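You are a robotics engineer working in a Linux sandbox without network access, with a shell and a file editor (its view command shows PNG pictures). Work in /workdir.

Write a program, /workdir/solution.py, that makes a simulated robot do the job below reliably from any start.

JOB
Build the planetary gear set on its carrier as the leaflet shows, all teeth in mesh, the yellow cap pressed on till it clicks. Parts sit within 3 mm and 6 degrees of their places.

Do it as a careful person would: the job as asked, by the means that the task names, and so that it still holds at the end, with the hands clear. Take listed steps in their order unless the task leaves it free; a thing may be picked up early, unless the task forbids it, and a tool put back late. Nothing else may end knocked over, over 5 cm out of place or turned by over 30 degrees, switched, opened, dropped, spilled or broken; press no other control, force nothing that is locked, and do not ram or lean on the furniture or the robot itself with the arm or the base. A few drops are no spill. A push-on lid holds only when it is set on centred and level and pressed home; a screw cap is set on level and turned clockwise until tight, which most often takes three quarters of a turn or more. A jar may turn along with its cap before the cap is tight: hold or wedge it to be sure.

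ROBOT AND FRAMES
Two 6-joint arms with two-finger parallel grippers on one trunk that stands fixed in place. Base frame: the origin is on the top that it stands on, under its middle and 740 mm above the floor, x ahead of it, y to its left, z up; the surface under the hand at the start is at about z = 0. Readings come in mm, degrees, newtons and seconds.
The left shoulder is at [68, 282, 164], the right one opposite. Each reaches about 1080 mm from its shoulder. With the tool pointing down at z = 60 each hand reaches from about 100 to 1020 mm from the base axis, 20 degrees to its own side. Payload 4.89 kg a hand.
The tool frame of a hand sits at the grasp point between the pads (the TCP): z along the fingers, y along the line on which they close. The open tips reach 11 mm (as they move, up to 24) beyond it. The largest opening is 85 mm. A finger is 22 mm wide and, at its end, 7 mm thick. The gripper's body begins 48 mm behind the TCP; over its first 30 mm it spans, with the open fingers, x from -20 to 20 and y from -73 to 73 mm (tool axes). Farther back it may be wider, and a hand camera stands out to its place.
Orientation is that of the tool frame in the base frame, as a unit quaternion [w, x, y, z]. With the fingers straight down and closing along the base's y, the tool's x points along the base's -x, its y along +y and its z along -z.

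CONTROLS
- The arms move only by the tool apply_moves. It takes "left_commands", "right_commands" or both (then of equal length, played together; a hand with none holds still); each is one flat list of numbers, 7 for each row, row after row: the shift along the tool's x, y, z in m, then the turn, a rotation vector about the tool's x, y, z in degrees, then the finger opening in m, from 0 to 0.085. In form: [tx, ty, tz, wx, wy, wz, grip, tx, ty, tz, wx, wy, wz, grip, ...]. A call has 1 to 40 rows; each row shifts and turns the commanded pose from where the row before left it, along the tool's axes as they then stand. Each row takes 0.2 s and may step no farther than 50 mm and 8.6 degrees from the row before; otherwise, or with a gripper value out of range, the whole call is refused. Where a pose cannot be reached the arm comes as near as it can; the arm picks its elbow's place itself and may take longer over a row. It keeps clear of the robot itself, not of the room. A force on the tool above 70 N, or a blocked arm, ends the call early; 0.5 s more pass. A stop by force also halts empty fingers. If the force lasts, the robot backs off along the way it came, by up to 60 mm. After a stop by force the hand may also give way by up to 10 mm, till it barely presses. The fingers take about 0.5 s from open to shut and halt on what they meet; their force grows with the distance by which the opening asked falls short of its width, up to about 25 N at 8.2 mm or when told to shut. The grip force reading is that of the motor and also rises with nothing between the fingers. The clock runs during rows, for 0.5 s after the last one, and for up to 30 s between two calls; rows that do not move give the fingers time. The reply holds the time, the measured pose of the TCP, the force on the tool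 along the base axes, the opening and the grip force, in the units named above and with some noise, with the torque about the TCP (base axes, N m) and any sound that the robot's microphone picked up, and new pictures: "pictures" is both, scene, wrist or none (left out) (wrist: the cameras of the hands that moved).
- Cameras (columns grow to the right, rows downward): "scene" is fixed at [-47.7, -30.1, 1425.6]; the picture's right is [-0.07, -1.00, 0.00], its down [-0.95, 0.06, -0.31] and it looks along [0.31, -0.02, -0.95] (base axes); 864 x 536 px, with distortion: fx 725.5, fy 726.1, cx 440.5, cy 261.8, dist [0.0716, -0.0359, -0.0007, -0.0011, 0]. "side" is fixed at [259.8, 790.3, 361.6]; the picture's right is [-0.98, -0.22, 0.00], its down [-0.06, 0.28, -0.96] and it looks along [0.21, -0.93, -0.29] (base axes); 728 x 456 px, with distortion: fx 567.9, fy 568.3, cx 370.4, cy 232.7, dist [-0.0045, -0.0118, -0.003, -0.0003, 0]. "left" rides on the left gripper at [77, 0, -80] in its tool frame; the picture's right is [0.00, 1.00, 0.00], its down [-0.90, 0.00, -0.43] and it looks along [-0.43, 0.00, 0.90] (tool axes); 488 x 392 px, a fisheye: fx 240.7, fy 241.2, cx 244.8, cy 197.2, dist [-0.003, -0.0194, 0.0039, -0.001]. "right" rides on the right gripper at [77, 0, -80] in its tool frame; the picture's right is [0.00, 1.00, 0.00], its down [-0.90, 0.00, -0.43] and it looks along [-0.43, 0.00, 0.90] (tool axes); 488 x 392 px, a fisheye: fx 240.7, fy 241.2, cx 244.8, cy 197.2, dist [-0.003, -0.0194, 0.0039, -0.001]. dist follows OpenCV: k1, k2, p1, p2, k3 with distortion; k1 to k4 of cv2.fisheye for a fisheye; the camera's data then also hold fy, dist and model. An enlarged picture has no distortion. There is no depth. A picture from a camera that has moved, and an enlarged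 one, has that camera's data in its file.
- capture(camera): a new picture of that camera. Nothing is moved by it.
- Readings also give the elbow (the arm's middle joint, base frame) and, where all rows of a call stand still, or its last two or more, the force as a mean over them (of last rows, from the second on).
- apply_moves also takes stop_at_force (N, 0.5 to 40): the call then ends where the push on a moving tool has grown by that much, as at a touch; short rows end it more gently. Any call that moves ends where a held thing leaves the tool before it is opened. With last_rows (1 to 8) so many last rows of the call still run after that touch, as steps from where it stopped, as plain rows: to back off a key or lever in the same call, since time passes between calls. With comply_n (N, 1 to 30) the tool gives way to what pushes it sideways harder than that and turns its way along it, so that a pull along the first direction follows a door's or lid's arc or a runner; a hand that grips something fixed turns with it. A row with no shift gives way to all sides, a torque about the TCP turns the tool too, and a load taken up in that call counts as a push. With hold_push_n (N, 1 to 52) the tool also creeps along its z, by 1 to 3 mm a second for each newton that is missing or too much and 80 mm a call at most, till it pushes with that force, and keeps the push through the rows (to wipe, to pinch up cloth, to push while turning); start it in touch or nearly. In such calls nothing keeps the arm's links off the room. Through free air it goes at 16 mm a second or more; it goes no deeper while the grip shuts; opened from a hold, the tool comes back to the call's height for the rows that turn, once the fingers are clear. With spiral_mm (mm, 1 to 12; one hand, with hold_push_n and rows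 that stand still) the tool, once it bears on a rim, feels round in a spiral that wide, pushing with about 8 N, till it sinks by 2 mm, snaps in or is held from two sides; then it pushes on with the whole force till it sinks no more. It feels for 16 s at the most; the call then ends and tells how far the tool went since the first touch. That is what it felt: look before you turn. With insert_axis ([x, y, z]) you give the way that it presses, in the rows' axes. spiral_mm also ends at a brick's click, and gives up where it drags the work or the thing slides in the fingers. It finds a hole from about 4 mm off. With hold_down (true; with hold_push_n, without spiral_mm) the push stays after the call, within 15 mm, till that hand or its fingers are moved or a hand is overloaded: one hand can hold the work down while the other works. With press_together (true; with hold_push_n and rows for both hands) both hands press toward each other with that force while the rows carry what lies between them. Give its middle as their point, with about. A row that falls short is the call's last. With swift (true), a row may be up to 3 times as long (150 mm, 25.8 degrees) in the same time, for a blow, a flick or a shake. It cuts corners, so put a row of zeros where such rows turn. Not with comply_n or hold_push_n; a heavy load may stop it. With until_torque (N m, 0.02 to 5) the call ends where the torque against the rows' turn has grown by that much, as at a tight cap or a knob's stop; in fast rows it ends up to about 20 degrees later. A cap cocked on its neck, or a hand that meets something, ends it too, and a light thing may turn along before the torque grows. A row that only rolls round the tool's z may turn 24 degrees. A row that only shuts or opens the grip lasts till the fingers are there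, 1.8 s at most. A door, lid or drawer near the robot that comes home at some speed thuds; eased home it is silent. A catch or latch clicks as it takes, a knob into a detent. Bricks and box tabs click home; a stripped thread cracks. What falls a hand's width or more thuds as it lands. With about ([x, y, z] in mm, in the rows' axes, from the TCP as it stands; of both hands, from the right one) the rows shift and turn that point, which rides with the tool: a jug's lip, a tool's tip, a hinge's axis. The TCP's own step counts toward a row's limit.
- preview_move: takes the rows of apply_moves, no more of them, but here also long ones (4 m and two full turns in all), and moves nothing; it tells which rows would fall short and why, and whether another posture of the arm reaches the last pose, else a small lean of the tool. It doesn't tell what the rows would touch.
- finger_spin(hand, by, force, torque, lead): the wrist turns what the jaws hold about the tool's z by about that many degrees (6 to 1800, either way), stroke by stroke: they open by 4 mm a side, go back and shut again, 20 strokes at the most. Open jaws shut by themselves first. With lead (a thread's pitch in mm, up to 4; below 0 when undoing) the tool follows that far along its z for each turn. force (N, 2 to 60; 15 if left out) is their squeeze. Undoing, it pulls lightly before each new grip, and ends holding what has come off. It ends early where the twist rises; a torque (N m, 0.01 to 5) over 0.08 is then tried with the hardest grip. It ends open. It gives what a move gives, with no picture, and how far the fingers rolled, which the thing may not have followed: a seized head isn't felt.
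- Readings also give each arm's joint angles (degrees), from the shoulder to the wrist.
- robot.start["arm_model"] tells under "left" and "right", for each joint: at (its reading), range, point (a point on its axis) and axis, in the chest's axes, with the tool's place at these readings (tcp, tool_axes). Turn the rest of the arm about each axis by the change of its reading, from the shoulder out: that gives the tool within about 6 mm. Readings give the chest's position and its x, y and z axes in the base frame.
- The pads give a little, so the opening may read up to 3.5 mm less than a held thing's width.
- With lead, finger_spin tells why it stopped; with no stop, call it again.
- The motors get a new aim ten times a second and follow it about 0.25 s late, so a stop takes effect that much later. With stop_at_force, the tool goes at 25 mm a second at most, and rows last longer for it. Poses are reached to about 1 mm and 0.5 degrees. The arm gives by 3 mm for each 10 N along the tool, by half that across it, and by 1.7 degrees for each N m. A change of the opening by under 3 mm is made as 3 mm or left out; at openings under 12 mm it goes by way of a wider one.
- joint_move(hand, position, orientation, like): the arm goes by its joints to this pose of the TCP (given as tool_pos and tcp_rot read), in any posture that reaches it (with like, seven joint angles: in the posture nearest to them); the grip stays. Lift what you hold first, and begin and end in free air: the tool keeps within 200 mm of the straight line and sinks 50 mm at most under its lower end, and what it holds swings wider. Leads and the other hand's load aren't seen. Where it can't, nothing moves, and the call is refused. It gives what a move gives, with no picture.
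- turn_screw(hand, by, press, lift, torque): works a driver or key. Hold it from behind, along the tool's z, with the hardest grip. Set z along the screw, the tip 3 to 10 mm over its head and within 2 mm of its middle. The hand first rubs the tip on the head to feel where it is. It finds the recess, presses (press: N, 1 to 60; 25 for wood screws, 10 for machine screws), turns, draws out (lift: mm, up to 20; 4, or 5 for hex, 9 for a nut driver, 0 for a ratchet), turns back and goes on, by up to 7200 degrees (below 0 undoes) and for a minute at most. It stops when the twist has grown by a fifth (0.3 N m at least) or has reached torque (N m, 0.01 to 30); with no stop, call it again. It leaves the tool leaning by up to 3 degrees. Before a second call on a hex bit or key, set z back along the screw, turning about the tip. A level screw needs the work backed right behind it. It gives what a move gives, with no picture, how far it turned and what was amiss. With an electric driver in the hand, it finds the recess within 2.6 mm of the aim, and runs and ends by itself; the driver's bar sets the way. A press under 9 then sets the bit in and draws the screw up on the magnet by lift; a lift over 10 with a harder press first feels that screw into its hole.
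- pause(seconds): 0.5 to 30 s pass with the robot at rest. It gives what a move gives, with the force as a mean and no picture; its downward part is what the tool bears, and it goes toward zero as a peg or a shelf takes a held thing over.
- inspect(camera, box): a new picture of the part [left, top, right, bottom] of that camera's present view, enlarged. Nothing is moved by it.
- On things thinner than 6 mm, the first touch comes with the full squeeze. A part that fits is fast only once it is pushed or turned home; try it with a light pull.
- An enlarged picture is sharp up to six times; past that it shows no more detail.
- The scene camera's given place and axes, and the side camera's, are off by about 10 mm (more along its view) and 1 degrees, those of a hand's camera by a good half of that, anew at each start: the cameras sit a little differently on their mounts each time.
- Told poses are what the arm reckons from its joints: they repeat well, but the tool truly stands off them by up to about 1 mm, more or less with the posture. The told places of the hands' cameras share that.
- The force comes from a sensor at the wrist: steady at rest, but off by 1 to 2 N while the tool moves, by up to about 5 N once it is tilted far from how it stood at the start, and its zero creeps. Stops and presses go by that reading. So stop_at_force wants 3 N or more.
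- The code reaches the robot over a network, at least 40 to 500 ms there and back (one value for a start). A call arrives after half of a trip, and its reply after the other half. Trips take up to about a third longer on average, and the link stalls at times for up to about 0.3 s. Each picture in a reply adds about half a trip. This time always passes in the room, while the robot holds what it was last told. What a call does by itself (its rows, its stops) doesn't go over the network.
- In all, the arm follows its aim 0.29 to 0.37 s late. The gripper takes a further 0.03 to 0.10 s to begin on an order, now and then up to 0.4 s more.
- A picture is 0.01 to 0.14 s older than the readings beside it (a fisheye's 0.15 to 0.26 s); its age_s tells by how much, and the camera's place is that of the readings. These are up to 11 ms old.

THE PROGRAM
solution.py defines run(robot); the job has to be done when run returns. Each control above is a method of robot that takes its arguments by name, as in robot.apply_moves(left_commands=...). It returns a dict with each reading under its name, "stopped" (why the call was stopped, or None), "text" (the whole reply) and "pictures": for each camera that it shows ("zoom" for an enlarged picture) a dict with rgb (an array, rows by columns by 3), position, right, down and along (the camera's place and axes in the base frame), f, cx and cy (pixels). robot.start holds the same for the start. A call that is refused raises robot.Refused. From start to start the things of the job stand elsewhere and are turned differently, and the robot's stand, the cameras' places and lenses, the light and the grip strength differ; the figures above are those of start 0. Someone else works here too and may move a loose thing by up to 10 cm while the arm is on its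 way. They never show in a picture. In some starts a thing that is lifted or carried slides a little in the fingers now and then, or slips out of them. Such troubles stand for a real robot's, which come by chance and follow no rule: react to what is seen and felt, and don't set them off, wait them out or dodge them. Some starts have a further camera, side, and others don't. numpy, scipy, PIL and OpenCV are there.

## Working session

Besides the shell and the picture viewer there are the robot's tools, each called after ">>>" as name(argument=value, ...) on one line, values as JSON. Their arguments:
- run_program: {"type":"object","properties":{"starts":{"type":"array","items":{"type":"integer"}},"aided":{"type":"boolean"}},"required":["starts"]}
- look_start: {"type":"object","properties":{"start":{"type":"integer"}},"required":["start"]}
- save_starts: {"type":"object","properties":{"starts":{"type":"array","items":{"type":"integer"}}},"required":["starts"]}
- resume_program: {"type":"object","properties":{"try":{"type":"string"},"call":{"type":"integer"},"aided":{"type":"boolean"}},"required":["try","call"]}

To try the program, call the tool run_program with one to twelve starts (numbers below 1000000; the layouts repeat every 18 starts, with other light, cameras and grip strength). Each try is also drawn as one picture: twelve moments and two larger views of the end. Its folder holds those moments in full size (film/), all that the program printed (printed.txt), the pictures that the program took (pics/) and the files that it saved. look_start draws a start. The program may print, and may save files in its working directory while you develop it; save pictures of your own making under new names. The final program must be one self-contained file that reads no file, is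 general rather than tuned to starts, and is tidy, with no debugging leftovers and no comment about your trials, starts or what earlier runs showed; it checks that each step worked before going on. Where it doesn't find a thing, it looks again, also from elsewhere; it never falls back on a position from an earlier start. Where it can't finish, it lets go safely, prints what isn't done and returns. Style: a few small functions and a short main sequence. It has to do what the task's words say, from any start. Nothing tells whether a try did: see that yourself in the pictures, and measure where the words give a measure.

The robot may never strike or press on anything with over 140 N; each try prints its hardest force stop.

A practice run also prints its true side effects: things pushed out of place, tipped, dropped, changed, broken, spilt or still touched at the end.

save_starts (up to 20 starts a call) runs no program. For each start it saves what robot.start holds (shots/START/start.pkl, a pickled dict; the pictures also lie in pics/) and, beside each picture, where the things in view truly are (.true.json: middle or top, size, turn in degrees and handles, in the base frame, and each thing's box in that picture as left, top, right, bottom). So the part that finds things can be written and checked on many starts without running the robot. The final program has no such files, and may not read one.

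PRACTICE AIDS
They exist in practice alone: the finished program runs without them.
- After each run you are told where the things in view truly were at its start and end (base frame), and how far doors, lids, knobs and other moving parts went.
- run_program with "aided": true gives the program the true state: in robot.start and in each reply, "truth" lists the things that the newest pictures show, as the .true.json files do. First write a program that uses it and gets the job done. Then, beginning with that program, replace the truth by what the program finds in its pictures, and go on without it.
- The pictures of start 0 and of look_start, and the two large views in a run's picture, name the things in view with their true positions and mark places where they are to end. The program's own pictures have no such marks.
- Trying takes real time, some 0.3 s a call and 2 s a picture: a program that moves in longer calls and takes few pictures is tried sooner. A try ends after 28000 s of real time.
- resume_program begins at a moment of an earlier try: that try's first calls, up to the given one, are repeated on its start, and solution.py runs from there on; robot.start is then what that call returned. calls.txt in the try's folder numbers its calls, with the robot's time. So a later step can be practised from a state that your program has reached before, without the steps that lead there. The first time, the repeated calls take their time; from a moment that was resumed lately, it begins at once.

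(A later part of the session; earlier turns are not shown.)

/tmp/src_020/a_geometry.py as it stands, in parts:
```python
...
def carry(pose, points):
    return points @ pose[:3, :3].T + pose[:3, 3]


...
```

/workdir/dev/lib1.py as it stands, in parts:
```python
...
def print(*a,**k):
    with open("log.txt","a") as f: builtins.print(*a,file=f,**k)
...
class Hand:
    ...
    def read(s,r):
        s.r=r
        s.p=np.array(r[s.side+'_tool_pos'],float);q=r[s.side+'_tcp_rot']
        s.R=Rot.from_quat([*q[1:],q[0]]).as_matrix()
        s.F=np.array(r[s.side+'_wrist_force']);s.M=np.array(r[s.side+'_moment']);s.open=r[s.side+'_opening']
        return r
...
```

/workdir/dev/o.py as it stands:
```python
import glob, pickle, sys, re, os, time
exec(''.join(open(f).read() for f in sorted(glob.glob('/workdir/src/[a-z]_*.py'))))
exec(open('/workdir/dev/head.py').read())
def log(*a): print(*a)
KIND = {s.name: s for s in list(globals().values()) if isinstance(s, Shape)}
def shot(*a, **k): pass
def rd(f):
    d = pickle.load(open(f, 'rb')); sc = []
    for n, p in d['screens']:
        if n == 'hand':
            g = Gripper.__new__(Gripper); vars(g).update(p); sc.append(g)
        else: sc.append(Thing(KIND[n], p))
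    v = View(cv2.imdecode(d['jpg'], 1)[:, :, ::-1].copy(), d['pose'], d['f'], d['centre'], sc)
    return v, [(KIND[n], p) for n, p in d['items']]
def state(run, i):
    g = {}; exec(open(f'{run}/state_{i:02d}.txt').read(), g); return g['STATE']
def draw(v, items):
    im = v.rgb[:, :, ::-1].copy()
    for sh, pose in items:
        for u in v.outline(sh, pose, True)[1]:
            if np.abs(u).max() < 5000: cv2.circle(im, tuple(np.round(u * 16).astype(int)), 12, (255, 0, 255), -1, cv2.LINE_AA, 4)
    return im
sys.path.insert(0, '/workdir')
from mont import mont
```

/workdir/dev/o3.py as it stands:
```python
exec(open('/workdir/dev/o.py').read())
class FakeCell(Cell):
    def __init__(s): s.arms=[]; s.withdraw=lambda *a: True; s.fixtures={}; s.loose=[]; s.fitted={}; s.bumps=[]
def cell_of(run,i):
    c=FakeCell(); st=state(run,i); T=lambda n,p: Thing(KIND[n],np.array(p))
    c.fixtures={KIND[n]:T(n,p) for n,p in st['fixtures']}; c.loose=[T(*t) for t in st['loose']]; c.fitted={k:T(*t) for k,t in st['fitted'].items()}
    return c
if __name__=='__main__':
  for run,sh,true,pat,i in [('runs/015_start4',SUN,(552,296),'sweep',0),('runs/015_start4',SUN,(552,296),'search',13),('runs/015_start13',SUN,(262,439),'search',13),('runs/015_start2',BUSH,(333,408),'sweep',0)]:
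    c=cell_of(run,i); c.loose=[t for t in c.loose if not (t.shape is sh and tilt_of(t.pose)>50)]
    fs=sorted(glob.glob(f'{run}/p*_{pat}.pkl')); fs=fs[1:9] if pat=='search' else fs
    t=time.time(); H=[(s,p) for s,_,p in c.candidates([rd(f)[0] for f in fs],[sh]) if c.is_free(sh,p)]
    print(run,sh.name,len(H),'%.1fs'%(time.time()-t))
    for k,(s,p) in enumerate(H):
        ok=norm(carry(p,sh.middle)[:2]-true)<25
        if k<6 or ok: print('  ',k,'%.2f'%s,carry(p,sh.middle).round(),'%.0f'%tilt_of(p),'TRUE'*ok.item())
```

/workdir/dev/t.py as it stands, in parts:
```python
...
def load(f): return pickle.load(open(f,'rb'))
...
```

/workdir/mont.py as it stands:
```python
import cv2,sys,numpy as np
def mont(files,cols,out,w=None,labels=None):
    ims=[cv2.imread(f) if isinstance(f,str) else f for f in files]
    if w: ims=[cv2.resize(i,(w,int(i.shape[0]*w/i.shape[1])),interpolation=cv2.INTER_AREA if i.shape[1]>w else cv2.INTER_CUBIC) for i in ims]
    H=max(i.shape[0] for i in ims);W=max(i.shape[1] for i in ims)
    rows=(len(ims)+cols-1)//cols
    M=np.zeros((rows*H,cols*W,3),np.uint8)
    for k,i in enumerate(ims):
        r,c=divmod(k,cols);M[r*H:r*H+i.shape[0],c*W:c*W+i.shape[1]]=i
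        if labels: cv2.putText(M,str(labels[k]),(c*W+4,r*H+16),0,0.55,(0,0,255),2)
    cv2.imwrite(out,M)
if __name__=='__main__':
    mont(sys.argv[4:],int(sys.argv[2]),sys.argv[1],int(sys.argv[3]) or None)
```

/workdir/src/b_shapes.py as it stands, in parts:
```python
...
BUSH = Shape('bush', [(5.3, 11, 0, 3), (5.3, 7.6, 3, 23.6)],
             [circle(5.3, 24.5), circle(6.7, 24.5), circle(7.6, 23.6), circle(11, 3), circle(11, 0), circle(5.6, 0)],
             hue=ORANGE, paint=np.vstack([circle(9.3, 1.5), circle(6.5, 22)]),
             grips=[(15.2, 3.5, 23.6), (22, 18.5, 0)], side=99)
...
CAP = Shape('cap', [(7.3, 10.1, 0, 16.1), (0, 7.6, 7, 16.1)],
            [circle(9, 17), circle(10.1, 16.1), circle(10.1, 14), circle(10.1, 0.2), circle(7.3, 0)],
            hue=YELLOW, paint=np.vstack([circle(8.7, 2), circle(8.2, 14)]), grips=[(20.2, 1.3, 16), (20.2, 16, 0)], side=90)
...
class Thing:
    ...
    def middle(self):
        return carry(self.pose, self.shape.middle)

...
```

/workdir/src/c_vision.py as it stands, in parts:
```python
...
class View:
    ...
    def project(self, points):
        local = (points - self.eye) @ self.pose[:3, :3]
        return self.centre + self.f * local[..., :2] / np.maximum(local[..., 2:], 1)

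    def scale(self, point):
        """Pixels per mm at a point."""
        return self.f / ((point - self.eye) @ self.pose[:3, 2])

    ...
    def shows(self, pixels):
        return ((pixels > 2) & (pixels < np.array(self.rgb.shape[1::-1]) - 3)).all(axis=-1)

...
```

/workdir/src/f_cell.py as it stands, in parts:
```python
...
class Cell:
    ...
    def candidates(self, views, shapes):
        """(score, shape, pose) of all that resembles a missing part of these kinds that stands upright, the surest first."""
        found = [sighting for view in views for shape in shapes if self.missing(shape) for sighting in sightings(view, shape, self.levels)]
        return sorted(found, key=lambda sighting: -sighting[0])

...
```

```bash
cd /workdir && cat > dev/r1.py <<'EOF'
exec(open('/workdir/dev/o3.py').read().split("if __name__")[0])
runs=sorted(r for r in glob.glob('runs/0*_start*') if glob.glob(r+'/p*_sweep.pkl') and os.path.exists(r+'/state_00.txt'))
seen=set()
for run in runs[::-1]:
    n=run.split('start')[1]
    if n in seen: continue
    seen.add(n)
    c=cell_of(run,0); old=c.loose; c.loose=[]; c.clutter=np.zeros((1,3))
    views=[rd(f)[0] for f in sorted(glob.glob(run+'/p*_sweep.pkl'))]
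    C=c.candidates(views,[BUSH,CAP])
    print(run)
    for t in old:
        if t.shape in (BUSH,CAP):
            S={sh:sorted([s for s,h,p in C if h is sh and norm((carry(p,h.middle)-t.middle)[:2])<15])[::-1] for sh in (BUSH,CAP)}
            hs=[]
            for v in views:
                px=v.project(t.middle); 
                if v.shows(px):
                    r=int(14*v.scale(t.middle)); x,y=px.astype(int); 
                    hsv=cv2.cvtColor(v.rgb[max(0,y-r):y+r,max(0,x-r):x+r].astype(np.float32),cv2.COLOR_RGB2HSV).reshape(-1,3)
                    m=(hsv[:,1]>0.45)&(hsv[:,0]>10)&(hsv[:,0]<75)
                    if m.sum()>20: hs.append('%s%.0f/%.2f'%('',np.median(hsv[m,0]),np.median(hsv[m,1])))
            print('  ',t.shape.name,t.middle.round(),'B',np.round(S[BUSH][:3],2),'C',np.round(S[CAP][:3],2),*hs)
EOF
python3 dev/r1.py 2>&1 | cut -c1-150
```

```text
runs/022_start46
   cap [174. 382.   8.] B [0.85] C [0.97] 46/0.76
   bush [237.  89.  12.] B [0.89 0.79 0.55] C [0.87 0.2 ] 33/0.77 39/0.66 31/0.78
   bush [489. 200.  12.] B [0.87 0.52 0.27] C [0.] 31/0.68 32/0.80
   bush [463. 288.  12.] B [0.84 0.83] C [0.63] 35/0.72 29/0.76
   bush [466. 331.  12.] B [0.83 0.81] C [0.57] 35/0.74 29/0.78
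runs/022_start44
   cap [445. 178.   8.] B [0.82 0.57] C [0.98 0.81] 53/0.70 50/0.70
   bush [147. 252.  12.] B [0.88 0.79] C [0.94 0.79] 38/0.64 41/0.67
   bush [413. 124.  12.] B [0.82 0.26 0.21] C [0.26 0.13] 39/0.55 33/0.73
   bush [132. -25.  12.] B [0.81 0.75] C [0.85 0.09] 34/0.69 39/0.63
   bush [224. 337.  24.] B [0.61 0.36] C [0.2] 32/0.75 38/0.58
runs/022_start43
   cap [401. 351.   8.] B [0.54 0.43] C [0.94 0.94] 60/0.50 59/0.79
   bush [162. 312.  12.] B [0.9  0.85] C [0.8 0.1] 33/0.73 38/0.76
   bush [181. 266.  12.] B [0.86 0.69] C [0.54 0.25] 35/0.70 35/0.79
   bush [332. 139.  24.] B [0.82 0.78] C [0.63 0.17] 37/0.61 34/0.74
   bush [ 193. -118.   12.] B [0.65 0.23 0.18] C [0.54 0.34 0.03] 40/0.72 48/0.55
runs/022_start40
   cap [208. 175.   8.] B [0.69 0.69] C [0.96 0.91] 49/0.65 49/0.71
   bush [396. 138.  12.] B [0.88 0.44 0.32] C [0.23 0.  ] 34/0.59 29/0.77 32/0.79
   bush [494.  50.  12.] B [0.87 0.82] C [0.38] 33/0.67 31/0.79
   bush [300. 268.  24.] B [0.86 0.65 0.63] C [0.19 0.12] 30/0.79 29/0.78 31/0.70
   bush [251. 298.  12.] B [0.84 0.33] C [0.16] 30/0.78 32/0.69
runs/022_start39
   bush [206. 392.  12.] B [0.91] C [0.04] 35/0.64
   cap [490. 425.   8.] B [0.87] C [0.91] 37/0.63
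   bush [202. 257.  12.] B [0.84 0.69] C [0.88 0.47] 39/0.66 35/0.65
   bush [547. 199.  12.] B [0.81 0.8 ] C [] 30/0.79 30/0.72
   bush [268.  -8.  12.] B [0.63 0.61 0.35] C [0.88 0.88 0.65] 52/0.70 52/0.71 54/0.65
runs/021_start38
   cap [293. 424.   8.] B [0.82 0.71] C [0.96 0.95] 51/0.81 49/0.82
   bush [464. 230.  12.] B [0.89 0.88 0.86] C [0. 0.] 33/0.79 32/0.72
   bush [238. -15.  12.] B [0.87 0.82] C [0.5  0.13 0.13] 32/0.78 34/0.72
   bush [503. 392.  12.] B [0.85] C [0.61] 34/0.74
   bush [332. 408.   8.] B [0.24] C [0.08 0.06] 34/0.76 34/0.73
runs/021_start31
   cap [335. 233.  20.] B [0.73 0.45 0.11] C [0.96 0.69 0.4 ] 47/0.84 50/0.71
   bush [497. 129.  12.] B [0.87 0.85] C [0.14 0.05] 34/0.68 31/0.81
   bush [250. 217.  12.] B [0.86 0.47] C [0.82 0.44 0.38] 36/0.71 34/0.77
   bush [293.  96.  12.] B [0.85 0.84 0.65] C [0.8  0.68] 36/0.68 35/0.72 31/0.81
   bush [493. 288.  12.] B [0.84 0.83] C [0.55] 35/0.75 30/0.78
runs/020_start4
   cap [208. 176.   8.] B [0.62 0.52] C [0.95 0.89] 59/0.51 56/0.61
   bush [492.  49.  12.] B [0.88 0.77] C [0.86] 37/0.63 30/0.74
   bush [250. 298.  12.] B [0.85 0.22] C [] 31/0.75 31/0.63
   bush [298. 268.  24.] B [0.82 0.49 0.49] C [0.27 0.08] 31/0.77 30/0.76 32/0.64
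   bush [394. 136.  12.] B [0.71 0.32 0.29] C [0.31 0.  ] 38/0.56 32/0.80
runs/020_start15
   cap [367. 397.   8.] B [0.79 0.72 0.09] C [0.97 0.93 0.18] 49/0.72 50/0.82
   bush [357. 258.  24.] B [0.88 0.87] C [0.59] 36/0.79 33/0.72
   bush [337. 127.  12.] B [0.88 0.88] C [0.91 0.14 0.14] 41/0.66 33/0.73
   bush [250. 181.  12.] B [0.87 0.84 0.8 ] C [0.73 0.73 0.71] 32/0.75 39/0.68 38/0.76
   bush [493. 371.  12.] B [0.39 0.18] C [0.07 0.04] 33/0.76
runs/018_start2
   cap [296. 423.   8.] B [0.8  0.66] C [0.95 0.95] 54/0.70 52/0.77
   bush [464. 235.  24.] B [0.87 0.85 0.85] C [0.33 0.22 0.  ] 35/0.77 34/0.67
   bush [239. -18.  12.] B [0.85 0.79 0.2 ] C [0.75 0.57] 35/0.73 38/0.64
   bush [505. 391.  12.] B [0.82] C [0.87] 41/0.67
   bush [334. 408.   9.] B [0.28 0.21] C [0.17 0.13] 36/0.72 36/0.70
runs/016_start16
   cap [222. 185.   8.] B [0.69 0.67 0.05] C [0.95 0.9  0.09] 51/0.65 52/0.68
   bush [214. 103.  12.] B [0.88 0.73 0.46] C [0.51 0.13] 32/0.80 36/0.68 30/0.81
   bush [284.  55.  12.] B [0.86 0.85 0.8 ] C [0.39 0.38] 33/0.75 34/0.71 29/0.73
   bush [538. 235.  12.] B [0.87 0.82] C [] 31/0.79 29/0.74
   bush [543. 179.  12.] B [0.8  0.05] C [] 29/0.72
runs/015_start9
   bush [249. 115.  12.] B [0.89 0.81 0.58] C [0.8  0.25] 33/0.78 38/0.67 31/0.81
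   cap [532. 409.   8.] B [0.72] C [0.93] 50/0.75
   bush [242. 298.  12.] B [0.85 0.32] C [0.27] 32/0.75 33/0.67
   bush [523. 344.  12.] B [0.83 0.65] C [0.52] 35/0.70 29/0.82
   bush [519.  55.  12.] B [0.87 0.82] C [] 30/0.73 32/0.76
runs/015_start19
   cap [424. -59.   8.] B [0.68 0.65 0.59] C [0.93 0.88 0.84] 52/0.71 53/0.54 52/0.69
   bush [214. 363.  12.] B [0.86 0.51] C [0.92] 30/0.78 41/0.58
   bush [220. 179.  12.] B [0.77 0.54 0.23] C [0.74 0.16 0.02] 30/0.77 33/0.56 36/0.68
   bush [531. 298.  12.] B [0.82 0.8 ] C [0.11] 33/0.69 28/0.77
   bush [362. 361.  24.] B [0.7  0.67 0.21] C [0.38 0.03] 30/0.65 29/0.79 35/0.65
runs/015_start13
   cap [336. 231.  20.] B [0.73 0.53 0.32] C [0.96 0.71 0.65] 49/0.71 49/0.80 53/0.62
   bush [250. 216.  12.] B [0.82 0.38 0.21] C [0.81 0.11] 37/0.64 30/0.68
   bush [498. 127.  12.] B [0.86 0.81] C [0.14] 33/0.65 30/0.79
   bush [293.  95.  12.] B [0.8  0.78 0.59] C [0.88 0.59] 38/0.63 35/0.65 29/0.79
   bush [493. 286.  12.] B [0.81 0.79] C [0.65] 37/0.67 27/0.75
runs/015_start0
   cap [ 171. -123.    8.] B [0.61 0.13 0.06] C [0.95 0.51 0.12] 59/0.51
   bush [246.  61.  12.] B [0.88 0.87 0.8 ] C [0.77 0.69 0.11] 35/0.76 37/0.73 31/0.72
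   bush [401. 299.  12.] B [0.84 0.65] C [0.12 0.06] 31/0.75 33/0.73
   bush [181.  25.  12.] B [0.86 0.78] C [0.7] 38/0.73 32/0.72
   bush [513.  28.  12.] B [0.86 0.84] C [0.76] 36/0.73 31/0.76
runs/014_start6
   bush [317. 121.  12.] B [0.87 0.85] C [0.9  0.62] 38/0.67 35/0.76
   cap [233.  78.   8.] B [0.62 0.48 0.18] C [0.91 0.91 0.85] 59/0.60 59/0.51 54/0.65
   bush [363. 438.  12.] B [0.93 0.83] C [0.9] 38/0.71 31/0.72
   bush [500. 387.  12.] B [0.86] C [0.86] 35/0.71
   bush [557.  36.  12.] B [0.86 0.86] C [] 31/0.75 30/0.73
runs/014_start5
   bush [ 253. -100.   12.] B [0.86 0.84 0.76] C [0.82 0.38 0.  ] 35/0.71 39/0.66 31/0.81
   bush [486. 145.  12.] B [0.87 0.83] C [0.94] 37/0.63 32/0.80
   cap [382. 340.  20.] B [0.65 0.63 0.13] C [0.92 0.91 0.15] 51/0.59 49/0.83
   bush [287.  67.  12.] B [0.8  0.79 0.6 ] C [0.82 0.77 0.  ] 37/0.69 38/0.65 31/0.77
   bush [167. 159.  12.] B [0.84 0.35] C [0.22 0.02] 35/0.58 33/0.73
```

```bash
cd /workdir && grep -n 'STEP\|PLAN\|TROUBLE\|preview' runs/022_start40/log.txt | cut -c1-220 | awk 'NR<=200' | uniq -c -f3 | head -70; grep -n 'PLAN ring' -A12 runs/020_start4/log.txt | cut -c1-200
```

```text
      1 79:STEP 0 call 67 time 186.4 cpu 137
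      1 80:PLAN pin [427.61 184.54   3.06] tilt 0.2 yaw -0.2 | left [427.67 184.65  50.26] tilt 0.2 yaw -29.1 
      1 105:STEP 1 call 91 time 223.8 cpu 138
      1 106:PLAN pin [427.77 238.54   2.93] tilt 0.2 yaw -0.2 | left [427.84 238.65  50.13] tilt 0.2 yaw -29.1 
      1 132:STEP 2 call 115 time 256.7 cpu 139
      1 133:PLAN pin [427.94 292.54   2.8 ] tilt 0.2 yaw -0.2 | left [428.   292.65  50.  ] tilt 0.2 yaw -19.1 
      1 160:STEP 3 call 139 time 288.0 cpu 141
      1 161:PLAN pin [428.1  346.54   2.66] tilt 0.2 yaw -0.2 | left [428.17 346.65  49.86] tilt 0.2 yaw -9.1 
      1 189:STEP 4 call 163 time 321.8 cpu 142
      1 190:PLAN bush [494.05  50.2    0.  ] tilt 0.0 yaw 0.0 | left [494.05  50.2   29.2 ] tilt 0.0 yaw -30.0 
      1 219:STEP 5 call 187 time 354.0 cpu 143
      1 220:PLAN bush [395.55 137.6    0.  ] tilt 0.0 yaw 0.0 | left [395.55 137.6   39.2 ] tilt 0.0 yaw -40.0 
      1 250:STEP 6 call 212 time 387.8 cpu 144
      1 251:PLAN bush [300.4  268.32  12.  ] tilt 0.0 yaw 0.0 | left [300.4  268.32  41.2 ] tilt 0.0 yaw -30.0 
      1 280:STEP 7 call 236 time 422.4 cpu 145
      4 281:   preview left hand would fall short: row 2 (row 2: the arm would meet the robot's body; short by 19.0 mm and 0.0 degrees; another posture of the arm reaches th
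      1 285:   preview left hand would fall short: row 2, 3 (row 2: the arm would meet the robot's body; short by 41.0 mm and 0.0 degrees; another posture of the arm reaches
      1 286:   preview left hand would fall short: row 2 (row 2: the arm would meet the robot's body; short by 19.0 mm and 0.0 degrees; another posture of the arm reaches th
      1 287:   preview left hand would fall short: row 2, 3 (row 2: the arm would meet the robot's body; short by 47.0 mm and 0.0 degrees; another posture of the arm reaches
      1 288:   preview left hand would fall short: row 2 (row 2: the arm would meet the robot's body; short by 19.0 mm and 0.0 degrees; another posture of the arm reaches th
      1 289:   preview left hand would fall short: row 2, 3 (row 2: the arm would meet the robot's body; short by 47.0 mm and 0.0 degrees; another posture of the arm reaches
      1 290:   preview left hand would fall short: row 2 (row 2: the arm would meet the robot's body; short by 19.0 mm and 0.0 degrees; another posture of the arm reaches th
      1 291:   preview left hand would fall short: row 2, 3 (row 2: the arm would meet the robot's body; short by 39.0 mm and 0.0 degrees; another posture of the arm reaches
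      7 292:   preview left hand would fall short: row 2 (row 2: the arm would meet the robot's body; short by 19.0 mm and 0.0 degrees; another posture of the arm reaches th
      1 299:   preview left hand would fall short: row 1, 2, 3 (row 1: joint 6 at its end (1 is at the shoulder); short by 182.0 mm and 97.0 degrees; another posture of the 
      1 300:   preview left hand would fall short: row 2 (row 2: the arm would meet the robot's body; short by 19.0 mm and 0.0 degrees; another posture of the arm reaches th
      1 301:   preview left hand would fall short: row 1, 2, 3 (row 1: joint 6 at its end (1 is at the shoulder); short by 174.0 mm and 88.0 degrees; another posture of the 
      1 302:   preview left hand would fall short: row 2 (row 2: the arm would meet the robot's body; short by 19.0 mm and 0.0 degrees; another posture of the arm reaches th
      1 303:   preview left hand would fall short: row 1, 2, 3 (row 1: joint 6 at its end (1 is at the shoulder); short by 166.0 mm and 78.0 degrees; another posture of the 
      1 304:   preview left hand would fall short: row 2 (row 2: the arm would meet the robot's body; short by 19.0 mm and 0.0 degrees; another posture of the arm reaches th
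      1 305:PLAN bush [250.7  298.14   0.  ] tilt 0.0 yaw 0.0 | left [253.59 296.47  40.5 ] tilt 8.0 yaw -30.0 
      4 309:   preview left hand would fall short: row 2 (row 2: the arm would meet the robot's body; short by 19.0 mm and 0.0 degrees; another posture of the arm reaches th
      1 313:   preview left hand would fall short: row 2, 3 (row 2: the arm would meet the robot's body; short by 46.0 mm and 0.0 degrees; another posture of the arm reaches
      1 314:   preview left hand would fall short: row 2 (row 2: the arm would meet the robot's body; short by 19.0 mm and 0.0 degrees; another posture of the arm reaches th
      1 315:   preview left hand would fall short: row 2, 3 (row 2: the arm would meet the robot's body; short by 47.0 mm and 0.0 degrees; another posture of the arm reaches
      1 316:   preview left hand would fall short: row 2 (row 2: the arm would meet the robot's body; short by 19.0 mm and 0.0 degrees; another posture of the arm reaches th
      1 317:   preview left hand would fall short: row 2, 3 (row 2: the arm would meet the robot's body; short by 49.0 mm and 0.0 degrees; another posture of the arm reaches
      1 318:   preview left hand would fall short: row 2 (row 2: the arm would meet the robot's body; short by 19.0 mm and 0.0 degrees; another posture of the arm reaches th
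      1 319:   preview left hand would fall short: row 2 (row 2: the arm would meet the robot's body; short by 33.0 mm and 0.0 degrees; another posture of the arm reaches th
     13 320:   preview left hand would fall short: row 2 (row 2: the arm would meet the robot's body; short by 19.0 mm and 0.0 degrees; another posture of the arm reaches th
      3 336:   preview left hand would fall short: row 2 (row 2: the arm would meet the robot's body; short by 21.0 mm and 0.0 degrees; another posture of the arm reaches th
      1 339:   preview left hand would fall short: row 2 (row 2: the arm would meet the robot's body; short by 32.0 mm and 0.0 degrees; another posture of the arm reaches th
      1 340:   preview left hand would fall short: row 2 (row 2: the arm would meet the robot's body; short by 21.0 mm and 0.0 degrees; another posture of the arm reaches th
      1 341:   preview left hand would fall short: row 2, 3 (row 2: the arm would meet the robot's body; short by 50.0 mm and 0.0 degrees; another posture of the arm reaches
      1 342:   preview left hand would fall short: row 2 (row 2: the arm would meet the robot's body; short by 21.0 mm and 0.0 degrees; another posture of the arm reaches th
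      1 343:   preview left hand would fall short: row 2, 3 (row 2: the arm would meet the robot's body; short by 48.0 mm and 0.0 degrees; another posture of the arm reaches
      1 344:   preview left hand would fall short: row 2 (row 2: the arm would meet the robot's body; short by 21.0 mm and 0.0 degrees; another posture of the arm reaches th
      1 345:   preview left hand would fall short: row 2, 3 (row 2: the arm would meet the robot's body; short by 48.0 mm and 0.0 degrees; another posture of the arm reaches
     16 346:   preview left hand would fall short: row 2 (row 2: the arm would meet the robot's body; short by 21.0 mm and 0.0 degrees; another posture of the arm reaches th
      1 362:TROUBLE the left hand cannot take the bush after all [250.04 297.46  12.43]
      3 399:   preview left hand would fall short: row 2 (row 2: the arm would meet the robot's body; short by 19.0 mm and 0.0 degrees; another posture of the arm reaches th
      1 402:   preview left hand would fall short: row 2 (row 2: the arm would meet the robot's body; short by 35.0 mm and 0.0 degrees; another posture of the arm reaches th
      1 403:   preview left hand would fall short: row 2 (row 2: the arm would meet the robot's body; short by 19.0 mm and 0.0 degrees; another posture of the arm reaches th
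      1 404:   preview left hand would fall short: row 2, 3 (row 2: the arm would meet the robot's body; short by 50.0 mm and 0.0 degrees; another posture of the arm reaches
      1 405:   preview left hand would fall short: row 2 (row 2: the arm would meet the robot's body; short by 19.0 mm and 0.0 degrees; another posture of the arm reaches th
      1 406:   preview left hand would fall short: row 2, 3 (row 2: the arm would meet the robot's body; short by 48.0 mm and 0.0 degrees; another posture of the arm reaches
      1 407:   preview left hand would fall short: row 2 (row 2: the arm would meet the robot's body; short by 19.0 mm and 0.0 degrees; another posture of the arm reaches th
      1 408:   preview left hand would fall short: row 2, 3 (row 2: the arm would meet the robot's body; short by 48.0 mm and 0.0 degrees; another posture of the arm reaches
     14 409:   preview left hand would fall short: row 2 (row 2: the arm would meet the robot's body; short by 19.0 mm and 0.0 degrees; another posture of the arm reaches th
      1 423:PLAN bush [250.39 297.54  -0.02] tilt 0.6 yaw 0.0 | left [253.34 296.09  40.48] tilt 7.9 yaw -33.2 
      4 427:   preview left hand would fall short: row 2 (row 2: the arm would meet the robot's body; short by 19.0 mm and 0.0 degrees; another posture of the arm reaches th
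      1 431:   preview left hand would fall short: row 2, 3 (row 2: the arm would meet the robot's body; short by 41.0 mm and 0.0 degrees; another posture of the arm reaches
      1 432:   preview left hand would fall short: row 2 (row 2: the arm would meet the robot's body; short by 19.0 mm and 0.0 degrees; another posture of the arm reaches th
      1 433:   preview left hand would fall short: row 2, 3 (row 2: the arm would meet the robot's body; short by 48.0 mm and 0.0 degrees; another posture of the arm reaches
      1 434:   preview left hand would fall short: row 2 (row 2: the arm would meet the robot's body; short by 19.0 mm and 0.0 degrees; another posture of the arm reaches th
      1 435:   preview left hand would fall short: row 2, 3 (row 2: the arm would meet the robot's body; short by 48.0 mm and 0.0 degrees; another posture of the arm reaches
      1 436:   preview left hand would fall short: row 2 (row 2: the arm would meet the robot's body; short by 19.0 mm and 0.0 degrees; another posture of the arm reaches th
      1 437:   preview left hand would fall short: row 2, 3 (row 2: the arm would meet the robot's body; short by 41.0 mm and 0.0 degrees; another posture of the arm reaches
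     13 438:   preview left hand would fall short: row 2 (row 2: the arm would meet the robot's body; short by 19.0 mm and 0.0 degrees; another posture of the arm reaches th
      5 454:   preview left hand would fall short: row 2 (row 2: the arm would meet the robot's body; short by 21.0 mm and 0.0 degrees; another posture of the arm reaches th
372:PLAN ring gear [ 229.7 -368.5    0. ] tilt 0.0 yaw 0.0 | left [ 284.26 -337.     25.5 ] tilt 0.0 yaw -60.0 
373-   l t501 [ 283.9 -336.8  155.6] miss [-0.36  0.2   0.1   0.26 -0.02 -0.41] F [-0.5  0.1 -0.5] M [0.0, -0.08, 0.04] open 85.2 0.1  
374-seen 0.66 [ 230.45 -368.1    -1.  ] tilt 0.1 yaw -0.7
375-   shot p054_ring_gear [('sun gear', [552.0, 296.0, 18.0], 109)]
376-   l t504 [ 285.2 -337.3   89.4] miss [-0.19 -0.05 -0.1  -0.27 -0.24  0.27] F [-0.6 -0.2  0.1] M [0.03, -0.11, 0.04] open 85.2 0.1  
377-seen 0.64 [ 230.29 -368.05   -0.76] tilt 0.1 yaw -0.7
378-   shot p055_ring_gear [('sun gear', [552.0, 296.0, 18.0], 109)]
379-   l t506 [ 284.8 -337.2   52. ] miss [-0.42 -0.01 -0.24 -0.   -0.   -0.1 ] F [-0.8 -0.2 -0.8] M [0.03, -0.11, 0.03] open 18.4 0.1  
380-   l t508 [ 285.5 -337.8   24.5] miss [ 0.28 -0.61 -0.24 -0.   -0.   -0.1 ] F [-0.2 -0.1  0. ] M [0.0, -0.04, 0.02] open 18.4 0.1  
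381-   l t510 [ 285.3 -337.8   24.6] miss [ 0.08 -0.61 -0.14 -0.1   0.06 -0.1 ] F [-1.   0.2 -0.2] M [-0.09, 0.0, 0.0] open 10.4 24.4  
382-   l t511 [ 285.2 -337.7   44.4] miss [-0.1   0.1  -0.2   0.3  -0.17 -0.  ] F [-0.7  0.  -5.1] M [0.15, -0.33, 0.02] open 10.8 24.3  
383-   l t516 [ 430.9 -276.1   50.1] miss [ 0.07 -0.33 -0.16  0.3  -0.2   0.19] F [-0.8 -1.1 -4.1] M [0.35, -0.25, 0.01] open 10.8 24.6  
384-held 0.36 moved [ 0.27 -0.06  1.74] turned [-0.98  0.17  1.8 ]
--
399:PLAN ring gear [ 398.75 -330.      0.  ] tilt 0.0 yaw 30.0 | right [ 335.75 -330.     25.5 ] tilt 0.0 yaw 90.0 
400-   l t533 [458.4 418.1 346.4] miss [-1.5  -1.8   6.4   0.46 -0.11 -0.34] F [-0.4 -0.5  0.1] M [0.05, -0.08, 0.02] open 18.4 0.1  
401-TROUBLE a hand was held up on its way [ 398.75 -330.      8.5 ]
402-   l t535 [484.5 439.8 340.1] miss [ 0.2  -0.2   0.2   0.   -0.11  0.46] F [-0.3 -0.2  0.2] M [0.02, -0.08, 0.04] open 85.2 0.0  
403-   shot p057_review [('sun gear', [552.0, 296.0, 18.0], 109)]
404-   shot p058_before [('sun gear', [552.0, 296.0, 18.0], 109)]
405-   l t539 [472.5 119.9 339. ] miss [ 1.   -0.6  -1.1   0.07  0.22  0.  ] F [-0.8  0.4 -0.5] M [-0.05, -0.12, 0.01] open 85.2 0.1  
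406-   shot p059_review [('sun gear', [552.0, 296.0, 18.0], 109)]
407-   shot p060_before [('sun gear', [552.0, 296.0, 18.0], 109)]
408-   l t543 [154.3  95.4 339.8] miss [ 0.6  -0.2   0.3  -0.02  0.16  0.16] F [-0.5  0.1 -0.3] M [-0.01, -0.1, 0.01] open 85.2 0.1  
409-   shot p061_review [('sun gear', [552.0, 296.0, 18.0], 109)]
410-   shot p062_before [('sun gear', [552.0, 296.0, 18.0], 109)]
411-   l t547 [276.6 346.3 324.3] miss [ 0.2  -1.    0.1   0.12  0.11 -0.14] F [-1.1 -0.6  0.1] M [0.09, -0.17, 0.03] open 85.2 0.1  
--
462:PLAN ring gear [ 400.56 -330.53    5.24] tilt 5.6 yaw 157.7 | right [ 407.24 -266.2    26.14] tilt 5.6 yaw -7.3 
463-   r t654 [ 452.9 -324.8  184.1] miss [ 0.26  0.25 -0.17 -0.04  0.09  0.05] F [0.1 0.  0.6] M [0.01, 0.03, 0.02] open 85.2 0.1  
464-seen 0.77 [ 400.02 -330.55    5.31] tilt 5.1 yaw 157.6
465-   shot p085_ring_gear [('sun gear', [552.0, 296.0, 18.0], 109)]
466-   r t657 [ 404.  -261.3   90.9] miss [-0.1   0.1  -0.2  -0.08 -0.07 -0.26] F [ 0.2 -0.2  0.3] M [0.03, 0.05, 0.02] open 85.2 0.0  
467-seen 0.74 [ 400.18 -330.44    5.75] tilt 4.8 yaw 157.5
468-   shot p086_ring_gear [('sun gear', [552.0, 296.0, 18.0], 109)]
469-   r t659 [ 406.1 -265.2   54.6] miss [-0.08 -0.83  0.11 -0.23  0.17  0.27] F [-0.2 -0.2  0.8] M [0.04, 0.01, 0.03] open 18.8 0.0  
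470-   r t662 [ 408.  -265.7   27.3] miss [ 0.61  0.62  0.21  0.36  0.11 -0.29] F [-0.2  0.4  0.9] M [-0.03, 0.01, 0.01] open 18.8 0.1  
471-   r t663 [ 408.  -265.7   27.5] miss [ 0.61  0.62  0.41  0.24  0.12 -0.18] F [-0.1 -0.2  1.2] M [0.03, 0.06, 0.02] open 10.8 24.8  
472-   r t665 [ 408.1 -265.4   47.4] miss [ 0.1   0.3  -0.1   0.01  0.11 -0.12] F [ 0.1  0.1 -3.7] M [0.18, 0.03, -0.02] open 10.8 25.4  
473-DROP ring gear
474-   r t671 [ 375.7 -115.7  106.6] miss [  35.58 -160.57   19.67   -0.9    -2.5   -24.37] F [ 0.5 -0.8  0.2] M [0.14, 0.1, 0.0] open 0.0 18.3 test drop 
--
518:PLAN ring gear [ 398.59 -198.19    9.56] tilt 5.6 yaw 100.0 | right [ 369.9  -140.18   30.33] tilt 5.6 yaw 25.0 
519-   r t746 [ 439.4 -165.7  189.1] miss [-0.21 -0.31  0.56 -0.03 -0.01 -0.1 ] F [0.  0.5 0.8] M [-0.07, 0.04, 0.01] open 84.8 0.0  
520-seen 0.74 [ 399.75 -198.27    8.1 ] tilt 7.7 yaw 100.2
521-   shot p107_ring_gear [('ring gear', [399.0, -198.0, 17.0], 7), ('sun gear', [552.0, 296.0, 18.0], 109)]
522-   r t750 [ 347.5 -150.8   92.8] miss [ 0.14 -0.01  0.08  0.19 -0.03  0.06] F [-0.2  0.1  0.5] M [-0.01, 0.01, 0.02] open 84.8 0.1  
523-seen 0.72 [ 399.77 -198.02    8.35] tilt 7.1 yaw 100.1
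524-   shot p108_ring_gear [('ring gear', [399.0, -198.0, 17.0], 7), ('sun gear', [552.0, 296.0, 18.0], 109)]
525-   r t752 [ 353.6 -150.3   56.4] miss [ 0.61 -0.   -0.04  0.06 -0.04  0.15] F [-0.1 -0.2  0.4] M [0.01, 0.01, 0.0] open 18.0 0.1  
526-   r t754 [ 356.8 -150.    29. ] miss [ 0.44  0.03 -0.15  0.06 -0.04  0.15] F [-0.1  0.1  0.6] M [-0.01, 0.04, 0.01] open 18.0 0.0  
527-   r t756 [ 356.7 -150.1   29.2] miss [ 0.34 -0.07  0.05  0.06 -0.04  0.15] F [-0.6 -0.6  1.9] M [-0.02, 0.08, -0.01] open 10.8 24.8  
528-   r t758 [ 356.8 -149.8   49.2] miss [ 0.1   0.3   0.   -0.22 -0.08  0.09] F [-0.2  0.1  0.2] M [-0.01, -0.01, -0.02] open 0.0 18.5 stopped in row 3 (right hand): the held thing left the tool; th
529-TROUBLE the ring gear slipped out of the fingers [ 400.03 -198.01   28.81]
530-   r t759 [ 356.8 -149.8   49.1] miss [ 0.   0.  -0.1 -0.  -0.   0. ] F [-0.5  0.2  0.3] M [-0.03, -0.05, -0.02] open 18.8 0.1  
--
572:PLAN ring gear [ 401.39 -194.99    8.17] tilt 6.8 yaw 100.2 | right [ 357.99 -146.91   28.77] tilt 6.8 yaw 40.2 
573-   r t834 [ 428.6 -155.4  188.4] miss [ 0.04 -0.1   0.01 -0.   -0.14 -0.14] F [-0.4 -0.1 -0.1] M [0.03, -0.03, 0.01] open 85.2 0.1  
574-seen 0.78 [ 401.92 -195.78    8.11] tilt 7.6 yaw 100.5
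575-   shot p129_ring_gear [('ring gear', [401.0, -196.0, 17.0], 7), ('sun gear', [552.0, 296.0, 18.0], 109)]
576-   r t837 [ 349.  -148.4   92.5] miss [-0.39  0.27 -0.35  0.02  0.11  0.11] F [ 0.  -0.5  0.7] M [0.08, 0.06, 0.02] open 85.2 0.0  
577-seen 0.75 [ 401.95 -195.59    8.24] tilt 7.2 yaw 100.4
578-   shot p130_ring_gear [('ring gear', [401.0, -196.0, 17.0], 7), ('sun gear', [552.0, 296.0, 18.0], 109)]
579-   r t839 [ 354.5 -148.    56. ] miss [-0.34 -0.15  0.02 -0.13  0.03  0.1 ] F [-0.3 -0.1  0.2] M [0.02, 0.0, 0.0] open 18.4 0.0  
580-   r t841 [ 358.9 -147.8   29.1] miss [ 0.63 -0.1   0.4  -0.13  0.03  0.1 ] F [-0.2  0.   0.7] M [0.01, 0.04, 0.0] open 18.4 0.1  
581-   r t843 [ 358.8 -147.9   29.2] miss [ 0.53 -0.2   0.5   0.13  0.01 -0.03] F [-0.7  0.5  1. ] M [-0.05, -0.03, -0.03] open 10.8 25.4  
582-   r t844 [ 358.8 -148.1   49.8] miss [ 0.   -0.2   0.6   0.2   0.19 -0.35] F [ 0.3 -0.5 -3.5] M [0.28, 0.22, 0.02] open 10.8 24.7  
583-   r t848 [347.2 -19.8 107.1] miss [  7.22 -64.69  20.07   0.46  -2.62  -0.94] F [-0.1  0.   0.1] M [0.03, 0.01, 0.01] open 0.0 17.7 stopped in row 18 (right hand): the held thing left the tool; t
584-TROUBLE a hand was held up on its way [392.07 -65.    82.96]
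--
627:PLAN ring gear [386.92 -69.88  20.92] tilt 18.9 yaw -98.9 | right [324.62 -84.65  43.71] tilt 18.9 yaw 96.1 
628-   r t929 [384. -68. 208.] miss [ 0.63 -0.14  0.6   0.02 -0.06  0.19] F [0.4 0.1 0. ] M [0.03, 0.06, 0.02] open 85.2 0.1  
629-seen 0.76 [386.89 -69.33  20.87] tilt 18.9 yaw -98.7
630-   shot p151_ring_gear [('ring gear', [387.0, -73.0, 30.0], 19), ('sun gear', [552.0, 296.0, 18.0], 109)]
631-   r t932 [ 325.7 -104.8  104.9] miss [-0.11  0.5  -0.44  0.14  0.03  0.05] F [ 0.5  0.3 -0.2] M [0.04, 0.09, 0.01] open 85.2 0.1  
632-seen 0.75 [386.88 -69.33  21.33] tilt 18.3 yaw -98.7
633-   shot p152_ring_gear [('ring gear', [387.0, -73.0, 30.0], 19), ('sun gear', [552.0, 296.0, 18.0], 109)]
634-   r t934 [324.9 -92.1  70.5] miss [-0.47  0.53 -0.34 -0.12  0.01 -0.1 ] F [ 0.4 -0.1  0.2] M [0.07, 0.06, 0.01] open 19.2 0.0  
635-   r t937 [325.4 -83.5  45.1] miss [ 0.61  0.53  0.37 -0.12  0.01 -0.1 ] F [ 0.1  0.  -0.2] M [0.06, 0.03, 0.0] open 19.2 0.1  
636-   r t939 [325.5 -83.5  45.1] miss [ 0.71  0.53  0.37 -0.12  0.01 -0.1 ] F [0.6 0.2 0.1] M [0.07, -0.01, -0.01] open 10.8 25.3  
637-   r t940 [325.4 -83.3  65.5] miss [-0.1   0.2   0.4   0.16  0.32  0.13] F [ 0.3  0.1 -4.3] M [0.03, 0.28, 0.0] open 10.8 24.9  
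638-   r t945 [340.   45.4  87.2] miss [-0.07  0.44  0.3   0.28 -0.24  0.35] F [ 0.1 -0.4 -2.9] M [0.27, 0.21, 0.03] open 10.8 24.4  
639-held 0.46 moved [0.17 0.6  3.  ] turned [-1.42 -1.18 -0.12]
```

```bash
cd /workdir && python3 - <<'EOF'
import pickle, numpy as np
s=pickle.load(open('shots/4/start.pkl','rb'))
for side in ('left','right'):
    m=s['arm_model'][side]
    for k,v in m.items(): print(side,k,np.round(np.array(v,float),2).tolist())
print(s['chest position'])
EOF
cat runs/022_start40/calls.txt | head -3; ls runs/022_start40 | head -30
```

```text
left at [-17.6, 8.55, 0.0, 83.77, 92.22, 90.0, -17.56]
left range [[-170.0, 170.0], [-95.0, 112.0], [0.0, 0.0], [2.0, 164.0], [-66.0, 273.0], [-170.0, 170.0], [-175.0, 175.0]]
left point [[60.0, 420.0, 0.0], [101.7, 288.5, 0.0], [101.7, 288.5, 0.0], [122.3, 432.4, 420.3], [495.7, 550.9, 404.4], [534.1, 429.8, 404.4], [629.2, 460.0, 304.2]]
left axis [[0.0, 0.0, -1.0], [-0.3, 0.95, 0.0], [0.0, 0.0, 0.0], [-0.3, 0.95, 0.0], [0.3, -0.95, 0.0], [0.95, 0.3, -0.0], [0.0, 0.0, 1.0]]
left slides [0.0, 0.0, 0.0, 0.0, 0.0, 0.0, 0.0]
left tcp [629.0, 459.9, 162.2]
left tool_axes [[-1.0, -0.0, 0.0], [-0.0, 1.0, -0.0], [-0.0, -0.0, -1.0]]
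right at [24.73, 16.95, 0.0, 81.71, 98.69, 90.0, 24.7]
right range [[-170.0, 170.0], [-95.0, 112.0], [0.0, 0.0], [2.0, 164.0], [-66.0, 273.0], [-170.0, 170.0], [-175.0, 175.0]]
right point [[60.0, -420.0, 0.0], [2.3, -294.7, 0.0], [2.3, -294.7, 0.0], [169.6, -361.8, 406.6], [521.6, -199.7, 347.6], [468.4, -84.3, 347.6], [559.3, -42.5, 247.6]]
right axis [[0.0, 0.0, 1.0], [-0.42, 0.91, 0.0], [0.0, 0.0, 0.0], [-0.42, 0.91, 0.0], [0.42, -0.91, 0.0], [-0.91, -0.42, -0.0], [0.0, 0.0, -1.0]]
right slides [0.0, 0.0, 0.0, 0.0, 0.0, 0.0, 0.0]
right tcp [559.4, -42.5, 105.6]
right tool_axes [[-1.0, -0.0, -0.0], [-0.0, 1.0, 0.0], [0.0, 0.0, -1.0]]
[-0.1, -0.1, 164.0]
1 3.8 s apply_moves
2 3.8 s preview_move
3 5.8 s apply_moves
calls.txt
film
film.png
log.txt
p001_sweep.jpg
p001_sweep.pkl
p002_sweep.jpg
p002_sweep.pkl
p003_sweep.jpg
p003_sweep.pkl
p004_sweep.jpg
p004_sweep.pkl
p005_sweep.jpg
p005_sweep.pkl
p006_sweep.jpg
p006_sweep.pkl
p007_sweep.jpg
p007_sweep.pkl
p008_sweep.jpg
p008_sweep.pkl
p009_study.jpg
p009_study.pkl
p010_study.jpg
p010_study.pkl
p011_study.jpg
p011_study.pkl
p012_study.jpg
p012_study.pkl
p013_pin.jpg
p013_pin.pkl
```

```bash
cd /workdir && python3 mont.py v/b.png 3 520 shots/{0,4,7,10,13,16}/pics/*scene.png runs/022_start40/film/*{01,05}*; ls runs/022_start40/film shots/4/pics
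```

```text
runs/022_start40/film:
00_0s.png
01_25s.png
02_99s.png
03_163s.png
04_243s.png
05_304s.png
06_422s.png
07_532s.png
08_746s.png
09_923s.png
10_1202s.png
11_1329s.png

shots/4/pics:
000_left.json
000_left.png
000_left.true.json
000_right.json
000_right.png
000_right.true.json
000_scene.json
000_scene.png
000_scene.true.json
000_side.json
000_side.png
000_side.true.json
```

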